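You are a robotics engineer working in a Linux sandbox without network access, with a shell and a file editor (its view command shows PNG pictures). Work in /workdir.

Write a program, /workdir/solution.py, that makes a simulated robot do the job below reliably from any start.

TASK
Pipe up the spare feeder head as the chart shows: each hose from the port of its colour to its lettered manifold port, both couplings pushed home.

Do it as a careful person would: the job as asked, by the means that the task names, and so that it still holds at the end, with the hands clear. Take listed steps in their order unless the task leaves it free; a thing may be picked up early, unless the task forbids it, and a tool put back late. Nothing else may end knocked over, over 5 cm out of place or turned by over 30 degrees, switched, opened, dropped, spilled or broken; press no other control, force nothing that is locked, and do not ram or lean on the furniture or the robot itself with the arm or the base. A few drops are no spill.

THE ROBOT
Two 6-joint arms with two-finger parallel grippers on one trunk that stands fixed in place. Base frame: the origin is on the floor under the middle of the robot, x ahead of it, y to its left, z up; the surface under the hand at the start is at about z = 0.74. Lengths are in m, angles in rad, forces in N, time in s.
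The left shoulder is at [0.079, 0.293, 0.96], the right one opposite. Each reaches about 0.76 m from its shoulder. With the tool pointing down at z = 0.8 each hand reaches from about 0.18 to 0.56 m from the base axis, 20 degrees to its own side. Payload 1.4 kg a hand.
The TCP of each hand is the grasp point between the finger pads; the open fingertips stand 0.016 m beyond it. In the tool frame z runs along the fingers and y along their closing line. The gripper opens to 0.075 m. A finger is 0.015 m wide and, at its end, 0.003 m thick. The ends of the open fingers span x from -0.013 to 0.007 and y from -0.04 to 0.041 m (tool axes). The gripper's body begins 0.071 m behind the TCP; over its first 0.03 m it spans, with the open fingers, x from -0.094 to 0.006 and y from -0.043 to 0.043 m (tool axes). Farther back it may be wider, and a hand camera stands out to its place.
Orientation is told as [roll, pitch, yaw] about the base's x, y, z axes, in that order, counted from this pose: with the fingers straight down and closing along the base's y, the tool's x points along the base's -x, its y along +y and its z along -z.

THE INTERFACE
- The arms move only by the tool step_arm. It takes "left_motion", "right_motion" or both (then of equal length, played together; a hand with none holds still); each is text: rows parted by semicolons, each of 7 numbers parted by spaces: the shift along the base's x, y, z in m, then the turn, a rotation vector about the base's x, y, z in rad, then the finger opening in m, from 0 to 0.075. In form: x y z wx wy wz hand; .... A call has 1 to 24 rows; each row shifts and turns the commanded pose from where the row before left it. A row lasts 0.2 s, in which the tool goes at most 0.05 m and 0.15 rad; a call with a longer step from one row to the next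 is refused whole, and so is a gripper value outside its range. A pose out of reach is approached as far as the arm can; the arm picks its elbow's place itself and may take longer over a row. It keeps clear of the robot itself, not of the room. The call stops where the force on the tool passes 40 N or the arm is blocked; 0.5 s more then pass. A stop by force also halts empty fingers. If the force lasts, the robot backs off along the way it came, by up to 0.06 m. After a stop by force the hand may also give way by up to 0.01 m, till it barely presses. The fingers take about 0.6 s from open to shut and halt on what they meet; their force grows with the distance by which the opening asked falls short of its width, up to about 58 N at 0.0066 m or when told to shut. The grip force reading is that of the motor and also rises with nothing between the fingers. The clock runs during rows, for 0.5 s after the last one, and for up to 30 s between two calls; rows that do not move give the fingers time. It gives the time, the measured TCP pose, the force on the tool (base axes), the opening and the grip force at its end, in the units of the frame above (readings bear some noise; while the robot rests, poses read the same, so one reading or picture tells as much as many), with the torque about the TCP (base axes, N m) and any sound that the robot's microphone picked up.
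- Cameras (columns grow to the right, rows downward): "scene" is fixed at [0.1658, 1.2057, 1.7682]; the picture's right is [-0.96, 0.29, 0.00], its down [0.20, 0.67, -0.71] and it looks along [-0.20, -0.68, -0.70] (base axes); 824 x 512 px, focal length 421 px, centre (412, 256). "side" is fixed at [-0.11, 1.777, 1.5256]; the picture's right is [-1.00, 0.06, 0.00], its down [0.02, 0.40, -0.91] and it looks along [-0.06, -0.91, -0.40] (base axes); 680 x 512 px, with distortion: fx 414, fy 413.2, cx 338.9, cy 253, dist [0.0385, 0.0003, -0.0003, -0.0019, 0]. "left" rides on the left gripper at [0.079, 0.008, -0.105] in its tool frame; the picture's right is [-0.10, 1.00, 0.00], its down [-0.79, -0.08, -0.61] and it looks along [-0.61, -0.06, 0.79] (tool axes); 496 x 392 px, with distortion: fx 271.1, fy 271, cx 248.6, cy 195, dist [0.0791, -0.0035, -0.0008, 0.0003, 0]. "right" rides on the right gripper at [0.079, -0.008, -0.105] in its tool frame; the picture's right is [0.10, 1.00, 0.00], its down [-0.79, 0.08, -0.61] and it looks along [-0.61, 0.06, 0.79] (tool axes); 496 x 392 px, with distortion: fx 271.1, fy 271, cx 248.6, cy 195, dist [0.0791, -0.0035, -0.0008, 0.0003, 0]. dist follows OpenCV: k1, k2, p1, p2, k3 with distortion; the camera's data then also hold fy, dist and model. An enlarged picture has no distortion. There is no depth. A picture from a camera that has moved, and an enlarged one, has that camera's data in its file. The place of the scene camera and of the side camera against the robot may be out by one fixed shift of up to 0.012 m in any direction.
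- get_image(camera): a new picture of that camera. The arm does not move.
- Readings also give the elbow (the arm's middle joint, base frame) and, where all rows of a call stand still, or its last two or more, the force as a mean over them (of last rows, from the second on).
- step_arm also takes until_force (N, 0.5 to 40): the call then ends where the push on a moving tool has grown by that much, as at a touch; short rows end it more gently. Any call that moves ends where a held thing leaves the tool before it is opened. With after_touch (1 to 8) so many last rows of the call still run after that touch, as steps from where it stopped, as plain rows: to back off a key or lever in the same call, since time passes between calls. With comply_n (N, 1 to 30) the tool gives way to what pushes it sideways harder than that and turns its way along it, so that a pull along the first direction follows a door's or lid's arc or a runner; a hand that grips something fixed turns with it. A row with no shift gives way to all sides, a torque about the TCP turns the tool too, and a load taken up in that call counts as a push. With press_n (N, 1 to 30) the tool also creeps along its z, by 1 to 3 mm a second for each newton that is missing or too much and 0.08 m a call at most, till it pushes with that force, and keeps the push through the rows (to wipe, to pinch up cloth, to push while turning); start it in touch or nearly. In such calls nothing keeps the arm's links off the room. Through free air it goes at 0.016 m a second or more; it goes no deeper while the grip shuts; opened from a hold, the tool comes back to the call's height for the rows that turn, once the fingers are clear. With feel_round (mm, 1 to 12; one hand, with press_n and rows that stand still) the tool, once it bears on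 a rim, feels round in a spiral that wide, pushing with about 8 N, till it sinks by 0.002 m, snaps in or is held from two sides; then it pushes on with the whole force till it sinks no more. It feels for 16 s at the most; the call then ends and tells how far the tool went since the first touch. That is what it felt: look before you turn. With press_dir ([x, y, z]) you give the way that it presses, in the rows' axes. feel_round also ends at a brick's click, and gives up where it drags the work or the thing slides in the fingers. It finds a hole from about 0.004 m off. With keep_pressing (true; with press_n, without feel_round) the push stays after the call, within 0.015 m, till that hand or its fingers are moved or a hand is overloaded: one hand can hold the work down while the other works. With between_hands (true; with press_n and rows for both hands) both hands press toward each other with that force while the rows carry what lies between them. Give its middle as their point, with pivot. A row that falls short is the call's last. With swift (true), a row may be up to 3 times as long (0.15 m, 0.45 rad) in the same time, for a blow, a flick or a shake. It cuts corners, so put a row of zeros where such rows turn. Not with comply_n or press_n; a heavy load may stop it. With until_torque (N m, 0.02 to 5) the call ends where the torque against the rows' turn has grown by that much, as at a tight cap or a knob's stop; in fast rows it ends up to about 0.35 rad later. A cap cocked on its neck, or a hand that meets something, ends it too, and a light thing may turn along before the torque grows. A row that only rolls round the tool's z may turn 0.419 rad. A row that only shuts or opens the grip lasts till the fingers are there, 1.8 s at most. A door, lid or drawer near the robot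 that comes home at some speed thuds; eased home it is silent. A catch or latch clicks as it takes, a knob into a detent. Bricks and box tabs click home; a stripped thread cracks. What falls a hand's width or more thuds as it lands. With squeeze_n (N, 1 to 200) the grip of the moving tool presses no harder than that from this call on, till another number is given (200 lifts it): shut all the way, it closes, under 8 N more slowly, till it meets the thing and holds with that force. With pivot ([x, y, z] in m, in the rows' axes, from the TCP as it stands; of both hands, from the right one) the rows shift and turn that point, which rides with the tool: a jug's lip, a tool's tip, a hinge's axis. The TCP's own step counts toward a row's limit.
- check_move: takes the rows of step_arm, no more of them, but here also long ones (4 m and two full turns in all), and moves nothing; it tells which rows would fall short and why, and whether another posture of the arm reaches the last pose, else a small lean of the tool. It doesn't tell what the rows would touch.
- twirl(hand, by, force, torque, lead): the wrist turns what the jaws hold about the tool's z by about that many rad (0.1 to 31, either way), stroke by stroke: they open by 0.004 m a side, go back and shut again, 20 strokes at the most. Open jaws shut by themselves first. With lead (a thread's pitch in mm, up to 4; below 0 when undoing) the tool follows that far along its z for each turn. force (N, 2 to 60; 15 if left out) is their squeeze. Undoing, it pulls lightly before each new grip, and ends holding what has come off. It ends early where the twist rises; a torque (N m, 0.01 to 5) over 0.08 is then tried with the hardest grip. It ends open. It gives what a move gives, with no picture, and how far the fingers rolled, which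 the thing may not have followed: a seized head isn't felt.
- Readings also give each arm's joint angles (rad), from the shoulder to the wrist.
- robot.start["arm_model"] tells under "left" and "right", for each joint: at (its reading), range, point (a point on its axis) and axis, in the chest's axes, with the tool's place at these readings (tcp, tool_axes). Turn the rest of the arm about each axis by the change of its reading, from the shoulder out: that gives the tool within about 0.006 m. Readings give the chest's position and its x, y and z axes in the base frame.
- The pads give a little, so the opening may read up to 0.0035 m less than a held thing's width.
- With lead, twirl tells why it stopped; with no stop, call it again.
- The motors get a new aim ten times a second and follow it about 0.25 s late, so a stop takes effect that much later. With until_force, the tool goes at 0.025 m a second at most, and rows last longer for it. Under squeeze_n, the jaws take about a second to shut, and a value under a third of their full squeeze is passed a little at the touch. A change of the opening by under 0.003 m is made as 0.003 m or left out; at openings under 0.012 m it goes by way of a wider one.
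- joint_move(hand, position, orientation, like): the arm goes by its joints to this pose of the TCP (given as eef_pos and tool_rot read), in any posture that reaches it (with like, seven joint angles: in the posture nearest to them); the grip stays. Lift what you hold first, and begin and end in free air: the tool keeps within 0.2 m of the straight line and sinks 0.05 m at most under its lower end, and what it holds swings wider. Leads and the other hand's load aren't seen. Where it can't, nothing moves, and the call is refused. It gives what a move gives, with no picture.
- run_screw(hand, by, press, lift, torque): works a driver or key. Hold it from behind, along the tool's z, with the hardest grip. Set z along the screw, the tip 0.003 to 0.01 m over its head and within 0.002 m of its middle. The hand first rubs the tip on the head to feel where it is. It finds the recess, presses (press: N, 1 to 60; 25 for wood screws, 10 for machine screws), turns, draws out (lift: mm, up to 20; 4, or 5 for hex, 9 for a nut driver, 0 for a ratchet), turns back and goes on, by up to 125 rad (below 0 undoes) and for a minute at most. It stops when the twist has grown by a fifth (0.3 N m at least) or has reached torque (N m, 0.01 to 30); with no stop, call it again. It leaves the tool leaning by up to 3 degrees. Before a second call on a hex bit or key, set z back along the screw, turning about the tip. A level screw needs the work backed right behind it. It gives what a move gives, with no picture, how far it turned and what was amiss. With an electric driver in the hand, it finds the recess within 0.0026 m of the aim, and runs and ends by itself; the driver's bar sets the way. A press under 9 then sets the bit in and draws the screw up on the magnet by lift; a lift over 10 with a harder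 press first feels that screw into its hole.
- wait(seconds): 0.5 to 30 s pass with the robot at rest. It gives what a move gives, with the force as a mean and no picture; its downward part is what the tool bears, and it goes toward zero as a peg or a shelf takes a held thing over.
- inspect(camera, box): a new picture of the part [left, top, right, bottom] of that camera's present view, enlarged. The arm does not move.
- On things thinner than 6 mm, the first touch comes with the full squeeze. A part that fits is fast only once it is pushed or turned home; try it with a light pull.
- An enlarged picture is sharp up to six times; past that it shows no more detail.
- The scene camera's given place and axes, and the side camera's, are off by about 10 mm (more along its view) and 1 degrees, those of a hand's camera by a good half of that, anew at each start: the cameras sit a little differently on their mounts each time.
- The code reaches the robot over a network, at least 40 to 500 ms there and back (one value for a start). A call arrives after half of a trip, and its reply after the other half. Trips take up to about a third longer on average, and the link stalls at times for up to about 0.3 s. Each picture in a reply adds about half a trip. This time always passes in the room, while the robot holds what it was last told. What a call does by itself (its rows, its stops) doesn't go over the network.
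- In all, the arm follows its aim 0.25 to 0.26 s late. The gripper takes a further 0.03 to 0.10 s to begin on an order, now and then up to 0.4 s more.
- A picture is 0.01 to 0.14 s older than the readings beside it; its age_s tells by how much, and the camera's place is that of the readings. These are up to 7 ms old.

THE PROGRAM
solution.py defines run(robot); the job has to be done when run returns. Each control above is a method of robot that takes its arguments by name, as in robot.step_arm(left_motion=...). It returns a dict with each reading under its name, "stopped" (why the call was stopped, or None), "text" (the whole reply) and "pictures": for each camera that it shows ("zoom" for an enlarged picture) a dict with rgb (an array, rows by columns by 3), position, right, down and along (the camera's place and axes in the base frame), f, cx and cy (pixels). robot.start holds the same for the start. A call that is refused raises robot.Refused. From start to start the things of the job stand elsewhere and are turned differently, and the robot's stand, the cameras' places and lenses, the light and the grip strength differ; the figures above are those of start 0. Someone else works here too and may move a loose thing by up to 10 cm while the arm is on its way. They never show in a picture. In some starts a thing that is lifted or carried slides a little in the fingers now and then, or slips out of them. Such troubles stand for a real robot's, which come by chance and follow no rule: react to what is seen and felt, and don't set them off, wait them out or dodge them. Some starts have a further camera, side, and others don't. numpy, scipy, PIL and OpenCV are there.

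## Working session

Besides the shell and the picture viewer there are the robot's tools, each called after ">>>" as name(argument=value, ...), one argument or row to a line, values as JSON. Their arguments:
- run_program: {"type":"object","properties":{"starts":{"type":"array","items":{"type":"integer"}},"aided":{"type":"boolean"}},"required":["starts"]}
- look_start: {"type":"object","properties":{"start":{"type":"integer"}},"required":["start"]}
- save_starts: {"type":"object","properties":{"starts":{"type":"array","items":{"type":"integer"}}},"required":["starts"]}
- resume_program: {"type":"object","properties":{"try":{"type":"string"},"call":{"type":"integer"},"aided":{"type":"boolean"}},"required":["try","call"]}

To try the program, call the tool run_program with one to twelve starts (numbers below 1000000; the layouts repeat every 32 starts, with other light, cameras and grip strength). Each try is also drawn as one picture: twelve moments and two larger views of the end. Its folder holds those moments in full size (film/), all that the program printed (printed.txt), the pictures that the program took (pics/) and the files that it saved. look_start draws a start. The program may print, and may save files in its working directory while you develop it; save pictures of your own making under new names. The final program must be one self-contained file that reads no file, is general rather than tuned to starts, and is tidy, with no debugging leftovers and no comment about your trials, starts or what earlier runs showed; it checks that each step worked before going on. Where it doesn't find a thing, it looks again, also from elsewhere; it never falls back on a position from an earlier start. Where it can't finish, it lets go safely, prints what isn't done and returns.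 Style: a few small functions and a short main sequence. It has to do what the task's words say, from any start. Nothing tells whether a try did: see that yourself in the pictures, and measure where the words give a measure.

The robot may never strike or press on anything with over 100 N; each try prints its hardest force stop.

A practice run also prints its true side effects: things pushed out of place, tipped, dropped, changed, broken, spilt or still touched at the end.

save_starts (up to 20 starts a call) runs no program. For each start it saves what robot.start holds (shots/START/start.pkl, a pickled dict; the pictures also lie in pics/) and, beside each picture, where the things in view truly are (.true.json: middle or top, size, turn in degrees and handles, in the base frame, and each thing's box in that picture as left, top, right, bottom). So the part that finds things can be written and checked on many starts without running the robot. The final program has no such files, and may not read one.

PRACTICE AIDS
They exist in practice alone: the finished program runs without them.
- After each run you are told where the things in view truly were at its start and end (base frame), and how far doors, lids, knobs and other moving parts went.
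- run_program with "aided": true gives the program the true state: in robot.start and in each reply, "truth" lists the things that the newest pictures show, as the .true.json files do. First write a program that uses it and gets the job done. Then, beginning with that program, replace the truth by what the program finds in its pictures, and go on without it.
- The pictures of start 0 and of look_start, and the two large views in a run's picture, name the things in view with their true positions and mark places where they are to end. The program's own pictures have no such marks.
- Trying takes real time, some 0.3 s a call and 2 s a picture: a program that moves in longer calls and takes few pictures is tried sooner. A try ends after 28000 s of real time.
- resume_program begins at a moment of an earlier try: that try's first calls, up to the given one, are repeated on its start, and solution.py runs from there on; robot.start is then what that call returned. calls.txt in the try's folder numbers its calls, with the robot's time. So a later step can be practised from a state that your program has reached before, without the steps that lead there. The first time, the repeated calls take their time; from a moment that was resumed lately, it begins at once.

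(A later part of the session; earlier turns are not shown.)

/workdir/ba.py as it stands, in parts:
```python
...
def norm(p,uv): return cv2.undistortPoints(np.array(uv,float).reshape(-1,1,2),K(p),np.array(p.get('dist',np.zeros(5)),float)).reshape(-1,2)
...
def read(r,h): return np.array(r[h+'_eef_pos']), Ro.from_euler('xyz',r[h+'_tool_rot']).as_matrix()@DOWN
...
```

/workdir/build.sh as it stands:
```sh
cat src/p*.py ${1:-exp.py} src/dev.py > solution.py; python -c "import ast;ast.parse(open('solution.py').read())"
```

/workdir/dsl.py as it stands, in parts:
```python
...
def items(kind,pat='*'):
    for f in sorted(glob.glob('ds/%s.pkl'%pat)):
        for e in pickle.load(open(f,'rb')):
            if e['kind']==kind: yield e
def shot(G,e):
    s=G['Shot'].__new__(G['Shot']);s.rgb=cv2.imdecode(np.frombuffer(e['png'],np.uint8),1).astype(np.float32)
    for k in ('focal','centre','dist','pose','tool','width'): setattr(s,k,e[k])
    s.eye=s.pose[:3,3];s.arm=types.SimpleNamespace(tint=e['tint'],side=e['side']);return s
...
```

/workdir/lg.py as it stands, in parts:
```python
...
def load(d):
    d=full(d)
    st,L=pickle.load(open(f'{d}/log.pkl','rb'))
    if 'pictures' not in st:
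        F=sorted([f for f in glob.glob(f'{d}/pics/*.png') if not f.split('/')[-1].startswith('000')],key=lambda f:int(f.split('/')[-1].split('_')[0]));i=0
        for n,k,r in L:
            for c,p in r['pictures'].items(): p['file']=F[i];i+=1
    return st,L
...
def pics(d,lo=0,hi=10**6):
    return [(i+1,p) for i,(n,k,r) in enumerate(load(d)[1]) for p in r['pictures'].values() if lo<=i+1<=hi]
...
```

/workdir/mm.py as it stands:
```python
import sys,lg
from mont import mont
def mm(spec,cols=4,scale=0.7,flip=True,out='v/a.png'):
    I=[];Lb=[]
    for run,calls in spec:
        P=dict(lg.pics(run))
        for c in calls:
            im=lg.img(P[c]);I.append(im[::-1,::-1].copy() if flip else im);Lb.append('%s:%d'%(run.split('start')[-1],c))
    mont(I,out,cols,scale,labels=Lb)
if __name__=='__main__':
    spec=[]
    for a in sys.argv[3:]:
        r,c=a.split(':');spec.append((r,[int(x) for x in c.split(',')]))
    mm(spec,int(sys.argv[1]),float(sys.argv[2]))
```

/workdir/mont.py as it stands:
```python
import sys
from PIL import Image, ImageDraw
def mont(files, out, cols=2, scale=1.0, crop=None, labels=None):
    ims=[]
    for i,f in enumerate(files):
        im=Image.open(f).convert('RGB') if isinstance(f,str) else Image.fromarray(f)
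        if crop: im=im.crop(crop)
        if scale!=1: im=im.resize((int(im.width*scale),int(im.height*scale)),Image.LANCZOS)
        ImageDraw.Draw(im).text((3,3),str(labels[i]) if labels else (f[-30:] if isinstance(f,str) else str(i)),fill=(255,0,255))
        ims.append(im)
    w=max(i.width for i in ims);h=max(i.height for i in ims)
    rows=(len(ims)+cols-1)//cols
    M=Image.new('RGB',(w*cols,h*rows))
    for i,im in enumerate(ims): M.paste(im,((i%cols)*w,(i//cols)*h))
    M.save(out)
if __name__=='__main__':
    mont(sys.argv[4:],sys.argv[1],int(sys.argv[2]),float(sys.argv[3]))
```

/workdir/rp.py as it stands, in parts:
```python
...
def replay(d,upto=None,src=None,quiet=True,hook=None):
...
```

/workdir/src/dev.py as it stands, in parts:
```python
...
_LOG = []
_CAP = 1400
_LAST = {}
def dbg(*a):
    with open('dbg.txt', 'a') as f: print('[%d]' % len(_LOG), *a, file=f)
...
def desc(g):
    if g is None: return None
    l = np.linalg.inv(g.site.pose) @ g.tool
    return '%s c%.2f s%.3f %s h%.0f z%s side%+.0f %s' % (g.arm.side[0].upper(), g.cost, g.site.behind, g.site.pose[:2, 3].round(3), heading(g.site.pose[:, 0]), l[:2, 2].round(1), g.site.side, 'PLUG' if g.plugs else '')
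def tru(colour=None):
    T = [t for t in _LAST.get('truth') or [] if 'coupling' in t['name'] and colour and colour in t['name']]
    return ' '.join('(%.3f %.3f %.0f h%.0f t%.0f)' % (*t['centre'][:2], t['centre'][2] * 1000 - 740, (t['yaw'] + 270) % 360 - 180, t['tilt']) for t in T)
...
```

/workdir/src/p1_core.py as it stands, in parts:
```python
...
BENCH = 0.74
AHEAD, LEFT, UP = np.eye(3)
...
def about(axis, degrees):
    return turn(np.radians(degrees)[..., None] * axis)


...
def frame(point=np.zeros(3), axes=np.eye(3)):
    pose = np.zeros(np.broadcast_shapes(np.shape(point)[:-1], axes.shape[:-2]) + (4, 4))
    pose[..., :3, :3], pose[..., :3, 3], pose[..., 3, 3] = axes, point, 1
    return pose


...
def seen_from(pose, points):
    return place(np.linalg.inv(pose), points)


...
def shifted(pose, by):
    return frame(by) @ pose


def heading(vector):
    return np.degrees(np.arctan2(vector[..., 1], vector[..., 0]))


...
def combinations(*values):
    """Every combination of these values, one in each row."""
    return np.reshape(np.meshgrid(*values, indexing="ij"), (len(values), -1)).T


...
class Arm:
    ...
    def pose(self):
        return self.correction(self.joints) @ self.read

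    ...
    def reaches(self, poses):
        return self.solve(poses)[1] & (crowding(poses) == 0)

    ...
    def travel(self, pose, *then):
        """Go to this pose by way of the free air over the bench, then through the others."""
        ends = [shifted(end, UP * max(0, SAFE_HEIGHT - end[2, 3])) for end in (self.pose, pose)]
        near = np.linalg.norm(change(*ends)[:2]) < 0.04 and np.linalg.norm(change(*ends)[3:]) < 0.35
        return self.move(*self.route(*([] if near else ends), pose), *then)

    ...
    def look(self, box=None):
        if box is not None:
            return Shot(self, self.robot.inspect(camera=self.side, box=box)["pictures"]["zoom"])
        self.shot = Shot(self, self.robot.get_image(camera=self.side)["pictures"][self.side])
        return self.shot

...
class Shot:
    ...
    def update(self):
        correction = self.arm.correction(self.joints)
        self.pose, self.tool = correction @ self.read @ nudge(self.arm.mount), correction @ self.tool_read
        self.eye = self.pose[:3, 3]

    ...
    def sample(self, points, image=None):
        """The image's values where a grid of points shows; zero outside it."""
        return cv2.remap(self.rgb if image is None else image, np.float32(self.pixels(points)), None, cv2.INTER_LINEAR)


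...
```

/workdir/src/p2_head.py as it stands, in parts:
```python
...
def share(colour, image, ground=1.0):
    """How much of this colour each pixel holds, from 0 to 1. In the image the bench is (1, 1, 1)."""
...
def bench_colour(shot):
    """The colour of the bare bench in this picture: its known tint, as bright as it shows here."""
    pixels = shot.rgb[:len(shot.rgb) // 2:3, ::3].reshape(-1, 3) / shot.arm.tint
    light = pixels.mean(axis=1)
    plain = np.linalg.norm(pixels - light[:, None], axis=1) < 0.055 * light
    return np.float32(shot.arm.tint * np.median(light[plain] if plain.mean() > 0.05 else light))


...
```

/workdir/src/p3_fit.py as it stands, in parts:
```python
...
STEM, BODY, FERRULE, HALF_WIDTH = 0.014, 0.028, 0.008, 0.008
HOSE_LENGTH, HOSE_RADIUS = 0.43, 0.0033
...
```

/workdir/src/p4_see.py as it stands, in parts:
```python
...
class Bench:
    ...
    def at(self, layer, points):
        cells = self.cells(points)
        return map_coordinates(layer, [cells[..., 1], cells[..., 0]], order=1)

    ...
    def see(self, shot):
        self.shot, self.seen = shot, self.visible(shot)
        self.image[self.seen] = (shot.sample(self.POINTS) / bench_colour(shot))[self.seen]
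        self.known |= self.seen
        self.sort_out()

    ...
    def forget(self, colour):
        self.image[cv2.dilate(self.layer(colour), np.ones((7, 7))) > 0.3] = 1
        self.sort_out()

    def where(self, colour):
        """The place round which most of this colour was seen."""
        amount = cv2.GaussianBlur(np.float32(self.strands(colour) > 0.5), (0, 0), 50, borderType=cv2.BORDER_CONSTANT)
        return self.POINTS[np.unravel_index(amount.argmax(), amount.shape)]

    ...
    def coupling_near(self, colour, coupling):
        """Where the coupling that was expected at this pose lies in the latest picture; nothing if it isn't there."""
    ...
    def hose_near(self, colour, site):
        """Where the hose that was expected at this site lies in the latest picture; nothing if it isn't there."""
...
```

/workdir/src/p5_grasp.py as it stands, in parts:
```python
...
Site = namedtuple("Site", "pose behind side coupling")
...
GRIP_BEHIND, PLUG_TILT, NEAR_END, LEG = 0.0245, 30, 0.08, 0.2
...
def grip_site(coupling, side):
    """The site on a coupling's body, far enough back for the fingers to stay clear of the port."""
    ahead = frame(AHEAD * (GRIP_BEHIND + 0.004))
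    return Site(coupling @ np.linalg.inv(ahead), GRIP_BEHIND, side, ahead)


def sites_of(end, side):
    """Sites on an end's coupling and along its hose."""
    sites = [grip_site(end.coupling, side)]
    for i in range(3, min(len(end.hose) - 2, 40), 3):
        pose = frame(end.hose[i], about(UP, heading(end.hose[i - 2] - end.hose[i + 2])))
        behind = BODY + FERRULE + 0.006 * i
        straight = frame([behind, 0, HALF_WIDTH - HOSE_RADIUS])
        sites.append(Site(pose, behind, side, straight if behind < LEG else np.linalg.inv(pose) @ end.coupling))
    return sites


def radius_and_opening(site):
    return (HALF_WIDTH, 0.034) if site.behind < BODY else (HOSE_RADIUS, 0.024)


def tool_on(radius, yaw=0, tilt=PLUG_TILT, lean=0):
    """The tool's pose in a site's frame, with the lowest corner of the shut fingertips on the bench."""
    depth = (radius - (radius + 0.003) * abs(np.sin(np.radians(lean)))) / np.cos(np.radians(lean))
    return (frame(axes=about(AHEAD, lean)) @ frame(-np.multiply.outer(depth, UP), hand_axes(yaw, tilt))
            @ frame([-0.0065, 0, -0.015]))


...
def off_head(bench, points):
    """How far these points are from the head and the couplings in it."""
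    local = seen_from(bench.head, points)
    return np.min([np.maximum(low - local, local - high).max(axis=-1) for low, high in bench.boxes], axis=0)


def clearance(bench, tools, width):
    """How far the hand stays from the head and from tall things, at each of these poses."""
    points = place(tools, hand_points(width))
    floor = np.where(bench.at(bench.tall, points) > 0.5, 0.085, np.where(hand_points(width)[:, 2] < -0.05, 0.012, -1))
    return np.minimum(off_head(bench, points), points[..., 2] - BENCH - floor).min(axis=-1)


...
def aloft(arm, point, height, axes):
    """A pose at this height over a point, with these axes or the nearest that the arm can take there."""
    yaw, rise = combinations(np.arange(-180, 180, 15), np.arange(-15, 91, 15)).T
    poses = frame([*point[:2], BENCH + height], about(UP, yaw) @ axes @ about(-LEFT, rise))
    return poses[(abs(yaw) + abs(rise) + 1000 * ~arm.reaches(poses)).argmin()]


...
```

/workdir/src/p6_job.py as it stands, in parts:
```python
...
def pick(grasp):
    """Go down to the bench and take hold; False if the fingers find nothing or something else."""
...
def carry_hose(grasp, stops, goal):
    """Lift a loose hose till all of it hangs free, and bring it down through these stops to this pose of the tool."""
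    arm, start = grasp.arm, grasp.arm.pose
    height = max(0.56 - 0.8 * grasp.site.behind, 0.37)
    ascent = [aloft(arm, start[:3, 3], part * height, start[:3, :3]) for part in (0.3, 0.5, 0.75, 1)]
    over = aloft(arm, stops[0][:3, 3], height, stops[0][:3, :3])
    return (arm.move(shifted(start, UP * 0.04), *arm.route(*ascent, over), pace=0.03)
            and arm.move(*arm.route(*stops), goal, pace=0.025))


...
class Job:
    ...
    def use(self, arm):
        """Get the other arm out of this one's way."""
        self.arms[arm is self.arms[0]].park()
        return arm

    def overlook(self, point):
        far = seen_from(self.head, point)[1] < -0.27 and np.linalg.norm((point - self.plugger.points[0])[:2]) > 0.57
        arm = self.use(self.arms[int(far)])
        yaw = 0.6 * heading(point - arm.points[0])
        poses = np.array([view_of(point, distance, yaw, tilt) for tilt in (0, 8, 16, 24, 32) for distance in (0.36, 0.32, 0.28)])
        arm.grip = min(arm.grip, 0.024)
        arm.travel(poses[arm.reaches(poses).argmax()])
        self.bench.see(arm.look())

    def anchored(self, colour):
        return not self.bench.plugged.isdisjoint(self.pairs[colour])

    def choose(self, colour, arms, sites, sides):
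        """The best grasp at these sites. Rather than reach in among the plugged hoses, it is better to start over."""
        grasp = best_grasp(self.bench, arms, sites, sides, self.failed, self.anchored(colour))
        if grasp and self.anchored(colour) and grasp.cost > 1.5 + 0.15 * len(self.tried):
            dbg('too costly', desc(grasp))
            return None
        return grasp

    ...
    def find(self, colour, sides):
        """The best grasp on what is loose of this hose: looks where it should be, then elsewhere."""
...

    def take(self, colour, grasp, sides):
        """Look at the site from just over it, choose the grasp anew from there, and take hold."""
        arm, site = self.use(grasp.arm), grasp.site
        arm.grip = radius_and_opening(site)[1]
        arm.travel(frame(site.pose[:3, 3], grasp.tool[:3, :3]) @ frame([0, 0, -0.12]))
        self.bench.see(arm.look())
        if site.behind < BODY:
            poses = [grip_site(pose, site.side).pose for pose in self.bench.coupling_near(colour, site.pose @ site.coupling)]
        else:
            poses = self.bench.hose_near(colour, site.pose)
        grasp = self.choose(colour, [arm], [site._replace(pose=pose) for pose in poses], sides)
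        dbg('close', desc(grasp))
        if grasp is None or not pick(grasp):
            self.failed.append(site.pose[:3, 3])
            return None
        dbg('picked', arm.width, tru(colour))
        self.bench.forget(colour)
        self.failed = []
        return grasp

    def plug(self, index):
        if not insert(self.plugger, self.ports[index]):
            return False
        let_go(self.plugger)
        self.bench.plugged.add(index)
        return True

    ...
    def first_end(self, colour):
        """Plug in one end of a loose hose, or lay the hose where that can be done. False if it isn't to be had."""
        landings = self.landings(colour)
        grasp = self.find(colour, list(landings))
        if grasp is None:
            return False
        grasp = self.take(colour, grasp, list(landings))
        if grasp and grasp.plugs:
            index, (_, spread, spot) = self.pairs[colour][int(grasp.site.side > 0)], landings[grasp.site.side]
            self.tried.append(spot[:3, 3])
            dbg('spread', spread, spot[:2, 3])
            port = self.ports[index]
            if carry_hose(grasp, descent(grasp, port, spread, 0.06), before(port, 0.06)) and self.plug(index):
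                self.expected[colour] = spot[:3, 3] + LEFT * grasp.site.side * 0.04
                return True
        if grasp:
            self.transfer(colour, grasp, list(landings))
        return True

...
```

```bash
cd /workdir && ls shots | tr '\n' ' '; ls shots/1000 shots/1000/pics; python - <<'E'
import json,glob
f=glob.glob('shots/1000/pics/*scene*.true.json')[0]
print(json.dumps(json.load(open(f)))[:1500])
E
```

```text
0 1 10 1000 1001 1002 1003 1004 1005 1006 1007 1008 1009 1010 1011 1012 1013 1014 1015 1016 1017 1018 1019 11 12 13 14 15 16 17 18 19 2 20 2007 2015 2039 2047 2071 2079 21 2103 2111 2135 2143 2167 2175 2199 22 2207 2231 2239 2263 2271 2295 23 2303 24 25 26 27 28 29 3 30 31 4 5 6 7 8 9 shots/1000:
pics
start.pkl

shots/1000/pics:
000_left.json
000_left.png
000_left.true.json
000_right.json
000_right.png
000_right.true.json
000_scene.json
000_scene.png
000_scene.true.json
000_side.json
000_side.png
000_side.true.json
{"time_s": 0.0, "things": [{"name": "green hose", "centre": [0.542, 0.553, 0.744], "corners": [[0.459, 0.537, 0.743], [0.637, 0.509, 0.748], [0.646, 0.569, 0.748], [0.477, 0.592, 0.743]], "top_z": 0.749, "box": [549, 241, 596, 279]}, {"name": "green coupling", "centre": [0.669, 0.565, 0.748], "size": [0.017, 0.017, 0.05], "yaw": -98.0, "tilt": 90, "foot_top_z": [0.74, 0.757], "box": [595, 270, 606, 281]}, {"name": "green coupling", "centre": [0.66, 0.506, 0.748], "size": [0.017, 0.017, 0.05], "yaw": -98.0, "tilt": 90, "foot_top_z": [0.74, 0.757], "box": [584, 278, 596, 289]}, {"name": "red hose", "centre": [0.55, 0.438, 0.744], "corners": [[0.471, 0.418, 0.743], [0.648, 0.402, 0.748], [0.653, 0.461, 0.748], [0.467, 0.458, 0.743]], "top_z": 0.749, "box": [534, 259, 582, 299]}, {"name": "red coupling", "centre": [0.676, 0.46, 0.748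], "size": [0.017, 0.017, 0.05], "yaw": -94.0, "tilt": 90, "foot_top_z": [0.74, 0.757], "box": [581, 288, 593, 299]}, {"name": "red coupling", "centre": [0.671, 0.4, 0.748], "size": [0.017, 0.017, 0.05], "yaw": -94.0, "tilt": 90, "foot_top_z": [0.74, 0.757], "box": [571, 297, 583, 308]}, {"name": "blue hose", "centre": [0.636, 0.181, 0.744], "corners": [[0.589, 0.087, 0.748], [0.648, 0.077, 0.748], [0.672, 0.261, 0.743], [0.629, 0.265, 0.743]], "top_z": 0.749, "box": [505, 318, 555, 358]}, {"name": "blue coupling", "centre": [0.644, 0.054, 0.748], "size": [0.017, 0.017, 0.05], "yaw": 170.0, "tilt": 90, "foot_top_z": [0.74, 0.757], "box": [505, 357, 51
```

```bash
cd /workdir && cat > t58.py <<'E'
import json,glob,sys
n=0
for d in sorted(glob.glob('shots/*'),key=lambda s:int(s.split('/')[1])):
    T={}
    for f in glob.glob(d+'/pics/*.true.json'):
        for t in json.load(open(f))['things']:
            T[(t['name'],tuple(t['centre']))]=t
    n+=1
    s=int(d.split('/')[1])
    for (name,c),t in T.items():
        if 'hose' in name and t['top_z']>0.768:
            cp=[(k[1],v['yaw'],v['tilt']) for k,v in T.items() if k[0]==name.replace('hose','coupling')]
            print(s,s%32,name,c,t['top_z'],cp)
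print(n)
E
python t58.py
```

```text
7 7 red hose (0.495, 0.376, 0.779) 0.836 [((0.564, 0.463, 0.75), -34.0, 94), ((0.603, 0.397, 0.75), -37.0, 83)]
15 15 yellow hose (0.512, -0.07, 0.781) 0.835 [((0.615, -0.016, 0.749), -87.0, 91), ((0.625, -0.078, 0.751), -83.0, 97)]
18 18 red hose (0.488, 0.375, 0.76) 0.79 [((0.602, 0.421, 0.749), -82.0, 93), ((0.61, 0.363, 0.749), -80.0, 91)]
19 19 red hose (0.482, 0.374, 0.761) 0.786 [((0.594, 0.422, 0.749), -78.0, 90), ((0.607, 0.363, 0.749), -77.0, 90)]
20 20 yellow hose (0.509, -0.099, 0.778) 0.832 [((0.621, -0.078, 0.75), -109.0, 88), ((0.613, -0.15, 0.751), -111.0, 95)]
24 24 blue hose (0.697, 0.208, 0.767) 0.803 [((0.668, 0.088, 0.749), 150.0, 90), ((0.616, 0.118, 0.749), 150.0, 90)]
30 30 yellow hose (0.527, 0.043, 0.77) 0.815 [((0.645, 0.055, 0.749), -103.0, 90), ((0.639, -0.009, 0.751), -102.0, 95)]
31 31 red hose (0.529, 0.322, 0.813) 0.887 [((0.596, 0.38, 0.749), -73.0, 90), ((0.614, 0.323, 0.748), -73.0, 90)]
1007 15 yellow hose (0.512, -0.07, 0.781) 0.835 [((0.615, -0.016, 0.749), -87.0, 91), ((0.625, -0.078, 0.751), -83.0, 97)]
1010 18 red hose (0.488, 0.375, 0.76) 0.79 [((0.602, 0.421, 0.749), -82.0, 93), ((0.61, 0.363, 0.749), -80.0, 91)]
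1011 19 red hose (0.482, 0.374, 0.761) 0.786 [((0.594, 0.422, 0.749), -78.0, 90), ((0.607, 0.363, 0.749), -77.0, 90)]
1012 20 yellow hose (0.509, -0.099, 0.778) 0.832 [((0.621, -0.078, 0.75), -109.0, 88), ((0.613, -0.15, 0.751), -111.0, 95)]
1016 24 blue hose (0.697, 0.208, 0.767) 0.803 [((0.668, 0.088, 0.749), 150.0, 90), ((0.616, 0.118, 0.749), 150.0, 90)]
2015 31 red hose (0.529, 0.322, 0.813) 0.887 [((0.596, 0.38, 0.749), -73.0, 90), ((0.614, 0.323, 0.748), -73.0, 90)]
2047 31 red hose (0.529, 0.323, 0.813) 0.887 [((0.596, 0.381, 0.749), -73.0, 90), ((0.614, 0.323, 0.748), -73.0, 90)]
2079 31 red hose (0.529, 0.323, 0.813) 0.887 [((0.596, 0.381, 0.749), -73.0, 90), ((0.614, 0.323, 0.748), -73.0, 90)]
2111 31 red hose (0.529, 0.322, 0.813) 0.887 [((0.596, 0.38, 0.749), -73.0, 90), ((0.614, 0.323, 0.748), -73.0, 90)]
2143 31 red hose (0.529, 0.322, 0.813) 0.887 [((0.596, 0.38, 0.749), -73.0, 90), ((0.614, 0.323, 0.748), -73.0, 90)]
2175 31 red hose (0.529, 0.322, 0.813) 0.887 [((0.596, 0.38, 0.749), -73.0, 90), ((0.614, 0.323, 0.748), -73.0, 90)]
2207 31 red hose (0.529, 0.323, 0.813) 0.887 [((0.596, 0.381, 0.749), -73.0, 90), ((0.614, 0.323, 0.748), -73.0, 90)]
2239 31 red hose (0.529, 0.322, 0.813) 0.887 [((0.596, 0.38, 0.749), -73.0, 90), ((0.614, 0.323, 0.748), -73.0, 90)]
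2271 31 red hose (0.529, 0.322, 0.813) 0.887 [((0.596, 0.38, 0.749), -73.0, 90), ((0.614, 0.323, 0.748), -73.0, 90)]
2303 31 red hose (0.529, 0.322, 0.813) 0.887 [((0.596, 0.38, 0.749), -73.0, 90), ((0.614, 0.323, 0.748), -73.0, 90)]
72
```

```bash
cd /workdir && cat rp.py; cat lg.py; cat t56.py | head -60
```

```text
"""offline replay: runs solution code against a log; keeps all Shots by call number"""
import pickle,numpy as np,cv2,glob,os,sys
from lg import full
from mont import mont
np.set_printoptions(precision=4,suppress=True,linewidth=200)
class End(BaseException): pass
def replay(d,upto=None,src=None,quiet=True,hook=None):
    d=full(d);st,L=pickle.load(open(d+'/log.pkl','rb'))
    code=open(src or d+'/solution.py').read()
    code=code[:code.index('# ================= DEV ONLY')]
    G={};log=[];last={}
    def un(y):
        x=dict(y);x['pictures']={c:{**p,'rgb':cv2.imdecode(np.frombuffer(p['png'],np.uint8),1)} for c,p in y.get('pictures',{}).items()};return x
    class R:
        start=un(st)
        class Refused(Exception): pass
        def __getattr__(s,n):
            def call(**k):
                if len(log)>=(upto or len(L)): raise End()
                e=L[len(log)]
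                if e[0]!=n: print('diverged',len(log)+1,e[0],n); raise End()
                log.append(e);x=un(e[2]);last.update(x);return x
            return call
    import pickle as _pk
    G.update(desc=lambda *a:"",tru=lambda *a:"",tip_truth=lambda *a:"",dbg=(lambda *a:None) if quiet else (lambda *a:print('[%d]'%len(log),*a)),_LAST=last,_LOG=log,_pk=_pk)
    exec(compile(code,d+'/solution.py','exec'),G)
    S={};keep={}
    if hook: hook(G,keep,log)
    for cname in ('Calibration','Job'):
        if cname in G:
            def wrap(cname=cname,old=G[cname].__init__):
                def init(s,*a,**k): keep[cname]=s;old(s,*a,**k)
                return init
            G[cname].__init__=wrap()
    old=G['Shot'].__init__
    def init(s,*a,**k): old(s,*a,**k);S[len(log)]=s if not os.environ.get("LEAN") else None;s.truth=log[-1][2].get('truth');s.width=s.arm.width
    G['Shot'].__init__=init
    try: G['run'](R())
    except End: pass
    except Exception as e: print('replay exception',repr(e))
    G['Shot'].__init__=old
    return G,S,keep,L
import pickle,glob,json,types,numpy as np,cv2
from mont import mont
np.set_printoptions(precision=4,suppress=True,linewidth=200)
def full(d):
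    d=str(d)
    g=glob.glob(f'runs/{d}')or glob.glob(f'runs/{d}_*'); return g[0]
def load(d):
    d=full(d)
    st,L=pickle.load(open(f'{d}/log.pkl','rb'))
    if 'pictures' not in st:
        F=sorted([f for f in glob.glob(f'{d}/pics/*.png') if not f.split('/')[-1].startswith('000')],key=lambda f:int(f.split('/')[-1].split('_')[0]));i=0
        for n,k,r in L:
            for c,p in r['pictures'].items(): p['file']=F[i];i+=1
    return st,L
def img(p): return cv2.imread(p['file'])[...,::-1].copy() if 'file' in p else cv2.imdecode(np.frombuffer(p['png'],np.uint8),1)
def pics(d,lo=0,hi=10**6):
    return [(i+1,p) for i,(n,k,r) in enumerate(load(d)[1]) for p in r['pictures'].values() if lo<=i+1<=hi]
def show(d,lo=0,hi=10**6,cols=4,scale=1,only=None,out='v/a.png'):
    P=[p for p in pics(d,lo,hi) if only is None or p[0] in only];mont([img(f) for i,f in P],out,cols,scale,labels=[i for i,f in P])
def shots(d,G,cal=None):
    "yield (call number, Shot, reply) ; G = namespace with Arm, Shot"
    st,L=load(d);rb=types.SimpleNamespace(start=st);A={h:G['Arm'](rb,h) for h in ('left','right')}
    if cal:
        for a,(o,m) in zip(A.values(),cal): a.offsets,a.mount=o,m
    for i,(n,k,r) in enumerate(L):
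        if 'left_eef_pos' in r:
            for a in A.values(): a.take(r)
        for p in r['pictures'].values():
            if k.get('camera') in A:
                s=G['Shot'](A[k['camera']],{**p,'rgb':img(p)});s.width=A[k['camera']].width
                yield i+1,s,r
if __name__=='__main__':
    import sys
    a=sys.argv
    show(a[1],int(a[2]),int(a[3]),int(a[4]) if len(a)>4 else 4,float(a[5]) if len(a)>5 else 0.8)
import sys,os,rp,dsl,numpy as np
os.environ['LEAN']='1'
N=dsl.code()
def d(g): return 'None' if g is None else '%s%d c%.2f%s%s'%(g.arm.side[0],g.site.behind*1000,g.cost,'P'*int(g.plugs),'/'*int(hasattr(g,'aside') and abs(g.aside).max()>0))
def hook(G,keep,log):
    old=G['best_grasp'];st={'anch':False}
    def bg(bench,arms,sites,sides,failed=(),anchored=False):
        g=old(bench,arms,sites,sides,failed,anchored);job=keep['Job']
        if len(arms)==2: st['anch']=anchored
        if st['anch'] and g is not None:
            n=N['best_grasp'](bench,arms,sites,sides,job.failed,True);lim=1.5+0.15*len(job.tried)
            if n.cost>lim or n.plugs!=g.plugs or n.site.behind!=g.site.behind or n.cost>1.2: out.append('%d%s %s>%s%s'%(len(log),'fc'[len(arms)==1],d(g),d(n),' REJ'*int(n.cost>lim)))
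        return g
    G['best_grasp']=bg
    olds=G['spot_for_end']
    def sp(bench,grasp,plugger,port,side,tried):
        s=olds(bench,grasp,plugger,port,side,tried);job=keep['Job']
        first=int(np.argmin([np.abs(p-port).max() for p in job.ports]));second=[i for p in job.pairs.values() if first in p for i in p if i!=first][0]
        n=N['spot_for_end'](bench,grasp,plugger,first,second,tried)
        f=lambda s:'%d,%d,%d'%(*np.rint(N['seen_from'](port,s[:3,3])[:2]*[100,100*side]),side*N['heading'](s[:,0]))
        if f(s)!=f(n): out.append('%d spot(%d) %s>%s'%(len(log),first,f(s),f(n)))
        return s
    G['spot_for_end']=sp
for r in sys.argv[1:]:
    out=[];rp.replay(r,hook=hook);print(r[-2:],' | '.join(out),flush=True)
```

```bash
cd /workdir && cat > t59.py <<'E'
import rp,numpy as np,pickle
G,S,K,L=rp.replay('036_start63',upto=58)
globals().update({k:v for k,v in G.items() if not k.startswith('_')})
job=K['Job'];bench=job.bench;print(job.head)
for c,h in (((0.596,0.38),17),((0.614,0.323),17),((0.60,0.25),0),((0.62,0.25),0),((0.60,0.1),0),((0.62,0.1),0),((0.62,-0.05),0),((0.60,-0.05),0),((0.58,0.1),90)):
    cp=frame([*c,0.748],about(UP,h))@frame(AHEAD*0.011)
    site=grip_site(cp,1)
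    for arm in job.arms:
        yaw,tilt,lean=combinations(np.arange(-180,180,15),[-15,0,15,30,38,45],[-36,-24,-12,0,12,24,36]).T
        tools=site.pose@frame(axes=about(UP,yaw))@tool_on(0.008,0,tilt,lean)
        room=clearance(bench,tools,0.04);r=arm.reaches(shifted(tools,UP*-0.008))
        ok=(room>0.002)&r
        print(c,arm.side,{int(y):[(int(tilt[i]),int(lean[i]),int(room[i]*1000)) for i in np.flatnonzero(ok&(yaw==y))][:4] for y in np.unique(yaw[ok])})
E
python t59.py
```

```text
[[ 1.      0.0091  0.      0.492 ]
 [-0.0091  1.      0.      0.1706]
 [ 0.      0.      1.      0.7799]
 [ 0.      0.      0.      1.    ]]
(0.596, 0.38) left {-30: [(30, -36, 2)], -15: [(15, -24, 6), (15, -12, 4), (15, 0, 3), (15, 12, 4)], 0: [(15, -36, 6), (15, -24, 4)], 15: [(0, -36, 7), (15, -36, 4), (15, -12, 2)], 30: [(0, -36, 5)], 45: [(0, -36, 3)]}
(0.596, 0.38) right {}
(0.614, 0.323) left {}
(0.614, 0.323) right {}
(0.6, 0.25) left {-15: [(15, 0, 3)], 0: [(15, -12, 5), (15, 0, 5), (15, 12, 4)], 15: [(15, 12, 2)]}
(0.6, 0.25) right {}
(0.62, 0.25) left {-15: [(15, 12, 2)], 0: [(15, -12, 2), (15, 0, 7)], 15: [(15, -12, 2)]}
(0.62, 0.25) right {}
(0.6, 0.1) left {0: [(15, -12, 3)]}
(0.6, 0.1) right {}
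(0.62, 0.1) left {}
(0.62, 0.1) right {}
(0.62, -0.05) left {}
(0.62, -0.05) right {15: [(30, 36, 4)], 30: [(30, 24, 5)]}
(0.6, -0.05) left {}
(0.6, -0.05) right {-45: [(0, 24, 3)], -15: [(15, 24, 3), (15, 36, 2)]}
(0.58, 0.1) left {-90: [(15, -12, 3)]}
(0.58, 0.1) right {}
```

```bash
cd /workdir && awk -F'[][]' '$2>=199 && $2<=300' runs/036_start64/dbg.txt | grep -v "push\|cand\|landings\|aside" | cut -c1-170; python - <<'E'
import lg
print([i for i,p in lg.pics('036_start64',199,300)])
E
```

```text
[199] find yellow [1] left [ 0.5345 -0.092   0.746 ] R c1.80 s0.252 [ 0.461 -0.153] h19 z[ 0.5 -0. ] side+1  
[202] close R c1.80 s0.252 [ 0.462 -0.156] h29 z[0.5 0. ] side+1 
[205] down [ 0.7 -0.4 -0.   0.2 -0.1 -0.2] [-0.8  0.7  2.2] True
[207] picked 0.005 
[207] spot [-0.05  0.25 -0.03] 15.0 0.29
[211] set down True 0.005 None 
[217] find yellow [1] left [0.3776 0.4063 0.748 ] L c1.32 s0.108 [0.389 0.194] h72 z[0.5 0. ] side-1  
[219] close None
[221] find yellow [1] left [0.425 0.232 0.746] L c1.48 s0.108 [0.394 0.163] h-27 z[ 0.5 -0. ] side+1  
[223] close None
[225] find yellow [1] left [0.4295 0.202  0.746 ] L c1.53 s0.090 [0.388 0.222] h66 z[0.5 0.2] side-1  
[227] close None
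[229] find yellow [1] left [0.4235 0.2785 0.746 ] L c1.82 s0.090 [0.42  0.153] h20 z[ 0.5 -0. ] side+1  
[231] close None
[233] find yellow [1] left [0.4295 0.259  0.746 ] L c2.16 s0.108 [0.429 0.268] h62 z[ 0.6 -0. ] side+1  
[235] close L c3.52 s0.108 [0.409 0.279] h62 z[ 0.6 -0. ] side+1 
[238] down [ 3.8  4.4 12.8  2.  -0.9  0.5] [-3.  -2.   7.2] True
[239] down [ 3.8  4.5 13.   2.4 -1.   0.5] [-2.3 -1.1  6. ] True
[239] bad width 0.0238 stopped in row 4 (left hand): the force on the tool changed by as much as was asked; the commanded pose now lies on the row's line, as far along as
[243] find yellow [1] left [0.416  0.2455 0.746 ] L c2.08 s0.216 [0.347 0.195] h100 z[-0.5  0. ] side-1  
[245] close None
[247] find yellow [1] left [0.4355 0.286  0.746 ] L c2.07 s0.198 [0.364 0.171] h-9 z[ 0.5 -0. ] side+1  
[249] close None
[251] find yellow [1] left [0.4115 0.2485 0.746 ] L c2.00 s0.108 [0.4   0.194] h59 z[ 0.5 -0. ] side+1  
[253] close None
[255] find yellow [1] left [0.422  0.2845 0.746 ] L c2.48 s0.144 [0.346 0.196] h88 z[0.3 0. ] side-1  
[257] close None
[259] find yellow [1] left [0.383  0.2605 0.746 ] L c1.93 s0.252 [0.419 0.229] h-101 z[0.  0.2] side-1  
[261] close L c4.79 s0.252 [0.399 0.232] h-106 z[-0.   0.2] side-1 
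[264] down [-0.1  0.2  3.5  0.4 -0.1 -0.3] [ 0.7 -0.9  2.7] True
[266] picked 0.0028 
[266] spot [-0.14  0.28 -0.03] 60.0 0.12
[270] set down True 0.0028 None 
[275] find yellow [1] left [0.3358 0.3836 0.748 ] L c0.00 s0.025 [0.356 0.477] h30 z[0.5 0. ] side+1 PLUG 
[277] near 1.24 0.78 [3. 2. 3.]
[277] close L c0.00 s0.025 [0.36  0.477] h33 z[ 0.5 -0. ] side+1 PLUG
[280] down [ 0.8  0.2  2.2 -0.   0.1  0. ] [-0.4 -0.4  3. ] True
[282] picked 0.016 
[282] spread 1.0 [0.3663 0.4117]
[288] sight fit 0.63 hold [ 2.9 -0.1 -0.7  0.2 -0.2 -0.1]
[288] ring 0.72 [-0.8 -0.5  1. ]
[290] at [-4.6 -0.3  0.6] 
[199, 202, 217, 219, 221, 223, 225, 227, 229, 231, 233, 235, 243, 245, 247, 249, 251, 253, 255, 257, 259, 261, 275, 277, 288]
```

```bash
cd /workdir && python mm.py 4 0.8 036_start64:199,202,217,219,221,229,235,243,251,259,261,275
```

```text
(no output)
```

View /workdir/v/a.png

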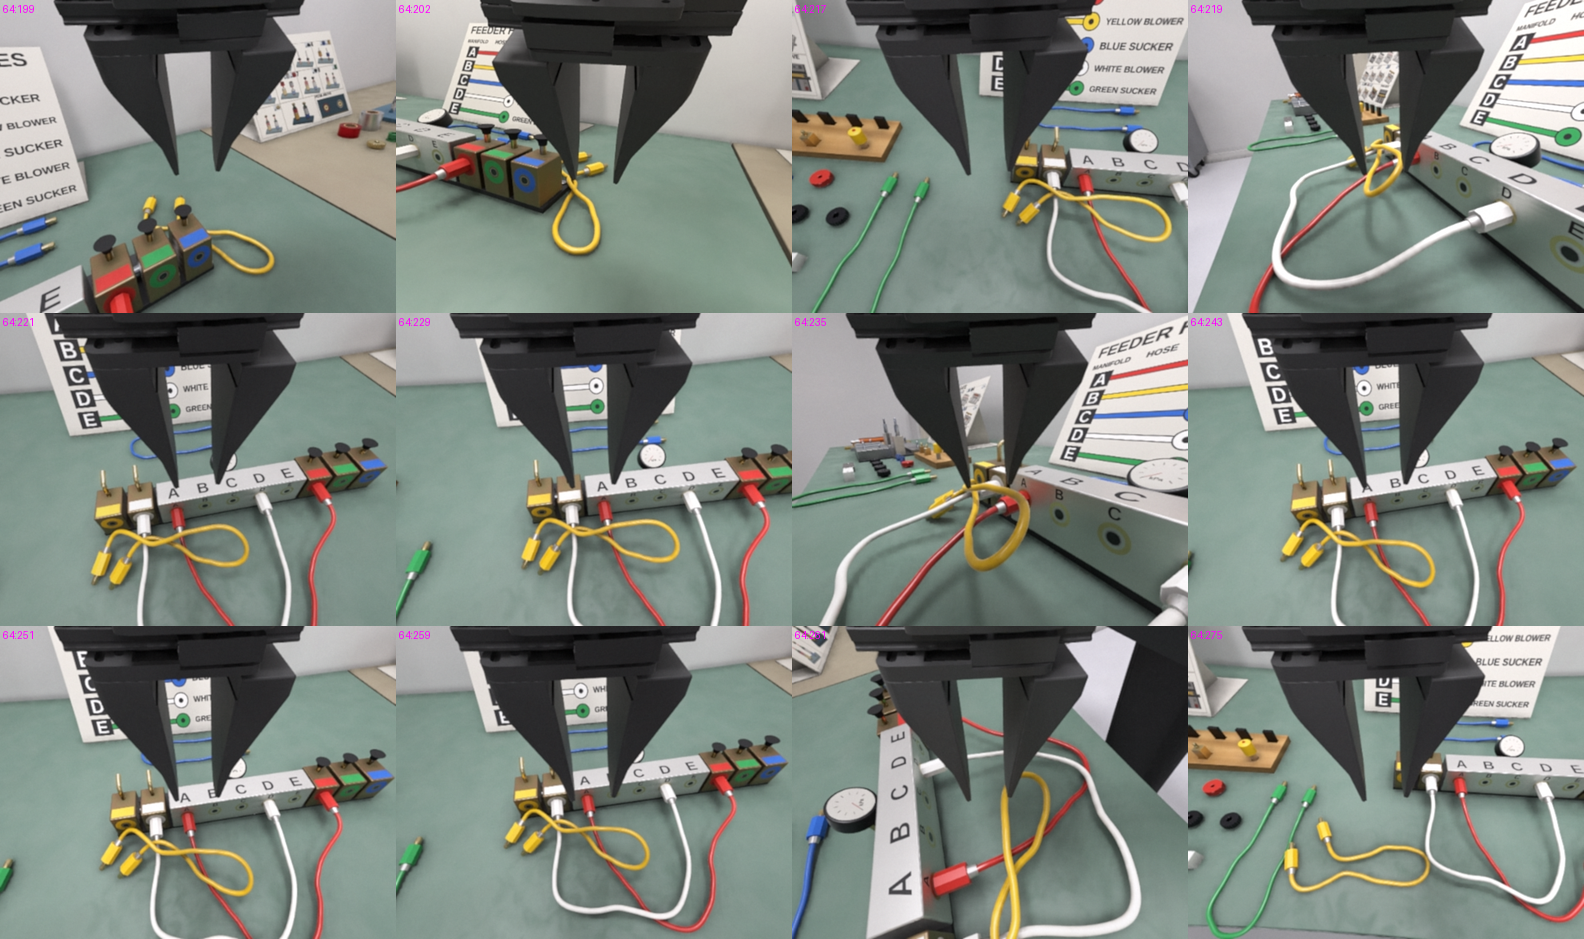

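```bash
cd /workdir && cat > t60.py <<'E'
import rp,numpy as np,sys,glob,os
os.environ['LEAN']='1'
def hook(G,keep,log):
    old=G['spot_for_hose']
    def f(bench,grasp,plugger,sides,tried):
        s,w=old(bench,grasp,plugger,sides,tried)
        c=grasp.site.coupling
        if grasp.site.behind>0.2: print(run[-2:],len(log),'behind %.3f side %d'%(grasp.site.behind,grasp.site.side),'coupling in site',c[:2,3].round(3),'h',G['heading'](c[:,0]).round(),'bearing',G['heading'](c[:,3]).round(),'spot',s[:2,3].round(2),G['heading'](s[:,0]).round(),'tool',(s@G['hold_of'](grasp))[:2,3].round(2),flush=True)
        return s,w
    G['spot_for_hose']=f
run,upto=sys.argv[1],int(sys.argv[2])
rp.replay(run,upto=upto,hook=hook)
E
nproc; python t60.py 036_start64 275; python t60.py 036_start67 80; python sm.py 033 | grep -n "[lr]2[0-9][0-9]"
```

```text
2
64 58 behind 0.216 side 1 coupling in site [0.188 0.087] h 36.0 bearing 25.0 spot [0.45 0.45] -0.0 tool [0.24 0.49]
64 207 behind 0.252 side 1 coupling in site [0.201 0.027] h -54.0 bearing 8.0 spot [0.42 0.42] 15.0 tool [0.37 0.22]
64 266 behind 0.252 side -1 coupling in site [-0.071  0.011] h 150.0 bearing 171.0 spot [0.33 0.45] 60.0 tool [0.31 0.37]
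67 62 behind 0.270 side 1 coupling in site [-0.089 -0.063] h -77.0 bearing -145.0 spot [0.44 0.42] 28.0 tool [0.35 0.49]
```

```bash
cd /workdir && python - <<'E'
import re
p='src/p5_grasp.py';s=open(p).read()
old=s[s.index('def sites_of(end, side):'):s.index('def radius_and_opening')]
new='''def hose_site(pose, behind, side, bearing=0):
    """A site on the hose. Once lifted, the coupling hangs and is laid down in line with this bearing (degrees)."""
    ahead = frame([min(behind, LEG), 0, HALF_WIDTH - HOSE_RADIUS])
    return Site(pose, behind, side, frame(axes=about(UP, bearing)) @ ahead)


def sites_of(end, side):
    """Sites on an end's coupling and along its hose."""
    sites = [grip_site(end.coupling, side)]
    for i in range(3, min(len(end.hose) - 2, 40), 3):
        pose = frame(end.hose[i], about(UP, heading(end.hose[i - 2] - end.hose[i + 2])))
        behind = BODY + FERRULE + 0.006 * i
        sites.append(hose_site(pose, behind, side, heading(seen_from(pose, end.coupling[:3, 3])) * (behind > LEG)))
    return sites


def raised_sites(bench, shots, colour, point):
    """Sites on level parts of a hose that something holds off the bench near this point, from views from several sides."""
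    span = np.arange(-0.17, 0.17, 0.002)
    space = combinations(point[0] + span, point[1] + span, BENCH + np.arange(0.016, 0.17, 0.002)).reshape(len(span), -1, 3)
    hose = space[np.min([shot.sample(space, share(colour, shot.rgb / bench_colour(shot))) for shot in shots], axis=0) > 0.5]
    hose, sites = hose[(off_head(bench, hose) > 0.006) & (bench.at(bench.tall, hose) < 0.5)], []
    for seed in hose[::len(hose) // 60 + 1]:
        near = hose[np.linalg.norm(hose - seed, axis=1) < 0.016]
        spreads, ways = np.linalg.eigh(np.cov(near.T, bias=True))
        if spreads[2] > 0.008 ** 2 and spreads[1] < 0.0035 ** 2 and abs(ways[2, 2]) < 0.4:
            sites += [hose_site(frame(near.mean(axis=0), about(UP, heading(way * ways[:, 2]))), 0.1, 1) for way in (1, -1)]
    dbg('raised', len(hose), [(s.pose[:3, 3].round(3), heading(s.pose[:, 0]).round()) for s in sites[::2]])
    return sites


'''
s=s.replace(old,new);open(p,'w').write(s)

p='src/p6_job.py';s=open(p).read()
s=s.replace('''    ascent = [aloft(arm, start[:3, 3], part * height, start[:3, :3]) for part in (0.3, 0.5, 0.75, 1)]
''','''    ascent = [aloft(arm, start[:3, 3], level, start[:3, :3]) for level in np.linspace(start[2, 3] - BENCH, height, 5)[1:]]
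''')
s=s.replace('''    def overlook(self, point):
        far = seen_from(self.head, point)[1] < -0.27 and np.linalg.norm((point - self.plugger.points[0])[:2]) > 0.57
        arm = self.use(self.arms[int(far)])
        yaw = 0.6 * heading(point - arm.points[0])
''','''    def overlook(self, point, swing=0, tilts=(0, 8, 16, 24, 32)):
        """Look at this point as steeply as can be done, from the nearer hand's side or from this far round."""
        far = seen_from(self.head, point)[1] < -0.27 and np.linalg.norm((point - self.plugger.points[0])[:2]) > 0.57
        arm = self.use(self.arms[int(far)])
        yaw = 0.6 * heading(point - arm.points[0]) + swing
''')
s=s.replace('''for tilt in (0, 8, 16, 24, 32) for distance in (0.36, 0.32, 0.28)])''','''for tilt in tilts for distance in (0.36, 0.32, 0.28)])''')
s=s.replace('''        self.bench.see(arm.look())

    def anchored''','''        self.bench.see(arm.look())
        return arm.shot

    def anchored''')
old=s[s.index('    def take(self, colour, grasp, sides):'):s.index('    def plug(self, index):')]
new='''    def find_raised(self, colour, sides):
        """The best grasp on a loose hose that leans on the head or lies across the plugged hoses."""
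        point = np.minimum(self.bench.where(colour), self.head[:3, 3] + [0.03, 1, 0]) + UP * 0.05
        shots = [self.overlook(point, swing, (24, 32)) for swing in (-35, 35)] + [self.overlook(point)]
        self.bench.forget(colour)
        grasp = self.choose(colour, self.arms, raised_sites(self.bench, shots, colour, point), sides)
        self.bench.see(shots[-1])
        dbg('find raised', colour, point, desc(grasp))
        return grasp

    def aim(self, colour, grasp, sides):
        """Look at a site on the bench from just over it, and choose the grasp anew from there."""
        arm, site = grasp.arm, grasp.site
        arm.travel(frame(site.pose[:3, 3], grasp.tool[:3, :3]) @ frame([0, 0, -0.12]))
        self.bench.see(arm.look())
        if site.behind < BODY:
            poses = [grip_site(pose, site.side).pose for pose in self.bench.coupling_near(colour, site.pose @ site.coupling)]
        else:
            poses = self.bench.hose_near(colour, site.pose)
        return self.choose(colour, [arm], [site._replace(pose=pose) for pose in poses], sides)

    def take(self, colour, grasp, sides):
        """Take hold at the site of this grasp. Gives the grasp as it was made, or None."""
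        arm, point = self.use(grasp.arm), grasp.site.pose[:3, 3]
        arm.grip = radius_and_opening(grasp.site)[1]
        if point[2] < BENCH + 0.015:
            grasp = self.aim(colour, grasp, sides)
        dbg('close', desc(grasp))
        if grasp is None or not pick(grasp):
            self.failed.append(point)
            return None
        dbg('picked', arm.width, tru(colour))
        self.bench.forget(colour)
        self.failed = []
        return grasp

'''
s=s.replace(old,new)
s=s.replace('''        grasp = self.find(colour, list(landings))
        if grasp is None:
            return False
''','''        one, other = (self.find_raised, self.find) if len(self.failed) % 3 == 2 else (self.find, self.find_raised)
        grasp = one(colour, list(landings)) or other(colour, list(landings))
        if grasp is None:
            return False
''')
open(p,'w').write(s)
E
sh build.sh; cat replay.txt; cat fake.py | head -40; cat dsl.py
```

```text
028_start3 71
028_start30 59
"""runs the handling code on an ideal arm with logged pictures, to catch slips in rarely used paths"""
import sys,types,numpy as np,lg,lite,dsl
G=dsl.code();globals().update({k:v for k,v in G.items() if not k.startswith('__')})
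G.update(desc=lambda *a:'',tru=lambda *a:'',tip_truth=lambda *a:'',_LAST={})
if len(sys.argv)>1: G['dbg']=lambda *a:print(*a)
R=lite.Run('028_start7',G);rng=np.random.default_rng(0)
pics=[(i+1,e) for i,e in enumerate(R.L) if e[2].get('pictures') and i>50]
class Fake:
    Refused=KeyError;start=R.st;n=0;rows=0
    def __init__(s): s.state=dict(R.st);s.heard=None
    def step_arm(s,**k):
        s.n+=1;side='left' if 'left_motion' in k else 'right';a=R.arms[side=='right']
        rows=np.array([r.split() for r in k[side+'_motion'].split(';')],float);s.rows+=len(rows)
        assert len(rows)<=24 and np.linalg.norm(rows[:,:3],axis=1).max()<=0.05 and np.linalg.norm(rows[:,3:6],axis=1).max()<=0.15 and 0<=rows[:,6].min() and rows[:,6].max()<=0.075,rows
        p=a.read.copy()
        for r in rows[:5] if 'until_force' in k else rows: p=frame(p[:3,3]+r[:3],turn(r[3:6])@p[:3,:3])
        j=a.solve(a.correction(a.joints)@p)[0];J=np.zeros(7);J[a.JOINTS]=j
        s.state={**s.state,side+'_eef_pos':p[:3,3],side+'_tool_rot':Rotation.from_matrix(p[:3,:3]@FINGERS_DOWN).as_euler('xyz'),side+'_joint angles':J,side+'_width':rows[-1,6] or (0.016 if k.get('squeeze_n',200)==200 else 0.005),'stopped':None,'heard':'snap' if rng.random()<0.06 else 'pop' if rng.random()<0.002 else None}
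        return s.state
    def pic(s,kind,camera):
        a=R.arms[camera=='right'];best=None
        for n,e in pics:
            if e[0]==kind and e[1]['camera']==camera:
                r=next(x[2] for x in R.L[n-1::-1] if 'left_eef_pos' in x[2]);d=np.linalg.norm(np.array(r[camera+'_eef_pos'])-a.read[:3,3])+rng.random()*0.03
                if best is None or d<best[0]: best=(d,e)
        s.n+=1;return {'pictures':{c:{**p,'rgb':lg.img(p)} for c,p in best[1][2]['pictures'].items()}}
    def get_image(s,camera): return s.pic('get_image',camera)
    def inspect(s,camera,box): return s.pic('inspect',camera)
F=Fake()
for a in R.arms: a.robot=F;a.take(R.st)
job=Job(R.arms);G['_LAST']['job']=job;job.head=R.head;job.bench=Bench(R.head);job.ports=R.ports;job.pairs=R.pairs;job.places=place(R.head,[(x,y,-PORT_HEIGHT) for x,y in Job.SURVEY])
for p in job.places: job.overlook(p)
arm=R.arms[0]
job.first_end('red');print('first',F.n,F.rows)
job.bench.plugged={2};job.second_end('red',2,7);print('second',F.n,F.rows)
job.bench.plugged={2};job.start_over('red',2,7);print('over',F.n,F.rows)
G['hold_in_picture']=lambda s:frame(AHEAD*0.008)@HOLD
arm.travel(before(job.ports[3],0.06));grip(arm,200);print(insert(arm,job.ports[3]),F.n,F.rows)
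job.bench.plugged={2,7};job.secure();print('secure',F.n,F.rows)
job.connect=lambda c:job.bench.plugged.update(job.pairs[c]) if rng.random()<0.7 else print('fail',c)
import pickle,glob,types,numpy as np,cv2,os,subprocess
from mont import mont
np.set_printoptions(precision=3,suppress=True,linewidth=200)
def code():
    src=''.join(open(f).read() for f in sorted(glob.glob('src/p*.py')))
    G={'dbg':lambda*a:0};exec(compile(src,'src','exec'),G);return G
def items(kind,pat='*'):
    for f in sorted(glob.glob('ds/%s.pkl'%pat)):
        for e in pickle.load(open(f,'rb')):
            if e['kind']==kind: yield e
def shot(G,e):
    s=G['Shot'].__new__(G['Shot']);s.rgb=cv2.imdecode(np.frombuffer(e['png'],np.uint8),1).astype(np.float32)
    for k in ('focal','centre','dist','pose','tool','width'): setattr(s,k,e[k])
    s.eye=s.pose[:3,3];s.arm=types.SimpleNamespace(tint=e['tint'],side=e['side']);return s
def draw(s,pose,edges,G,im=None,col=(255,0,255),k=2):
    if im is None: im=cv2.resize(np.uint8(s.rgb),None,fx=k,fy=k)
    for a,b in s.pixels(G['place'](pose,edges))*k+(k-1)/2: cv2.line(im,tuple(np.int32(a*16)),tuple(np.int32(b*16)),col,1,cv2.LINE_AA,4)
    return im
```

```bash
cd /workdir && printf "036_start63 63\n036_start64 223\n" > replay.txt && sed -i 's/_CAP = 1400/_CAP = 150/' src/dev.py && sh build.sh && sed -n 60,66p runs/036_start63/calls.txt | cut -c1-150; python - <<'E'
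import rp
G,S,K,L=rp.replay('036_start64',upto=224,src='solution.py')
G,S,K,L=rp.replay('036_start63',upto=64,src='solution.py')
E
```

```text
60 128.4 s step_arm
61 128.6 s get_image
62 134.8 s step_arm
63 135.0 s get_image
64 139.8 s step_arm
65 140.0 s get_image
66 145.1 s step_arm
diverged 65 step_arm get_image
```

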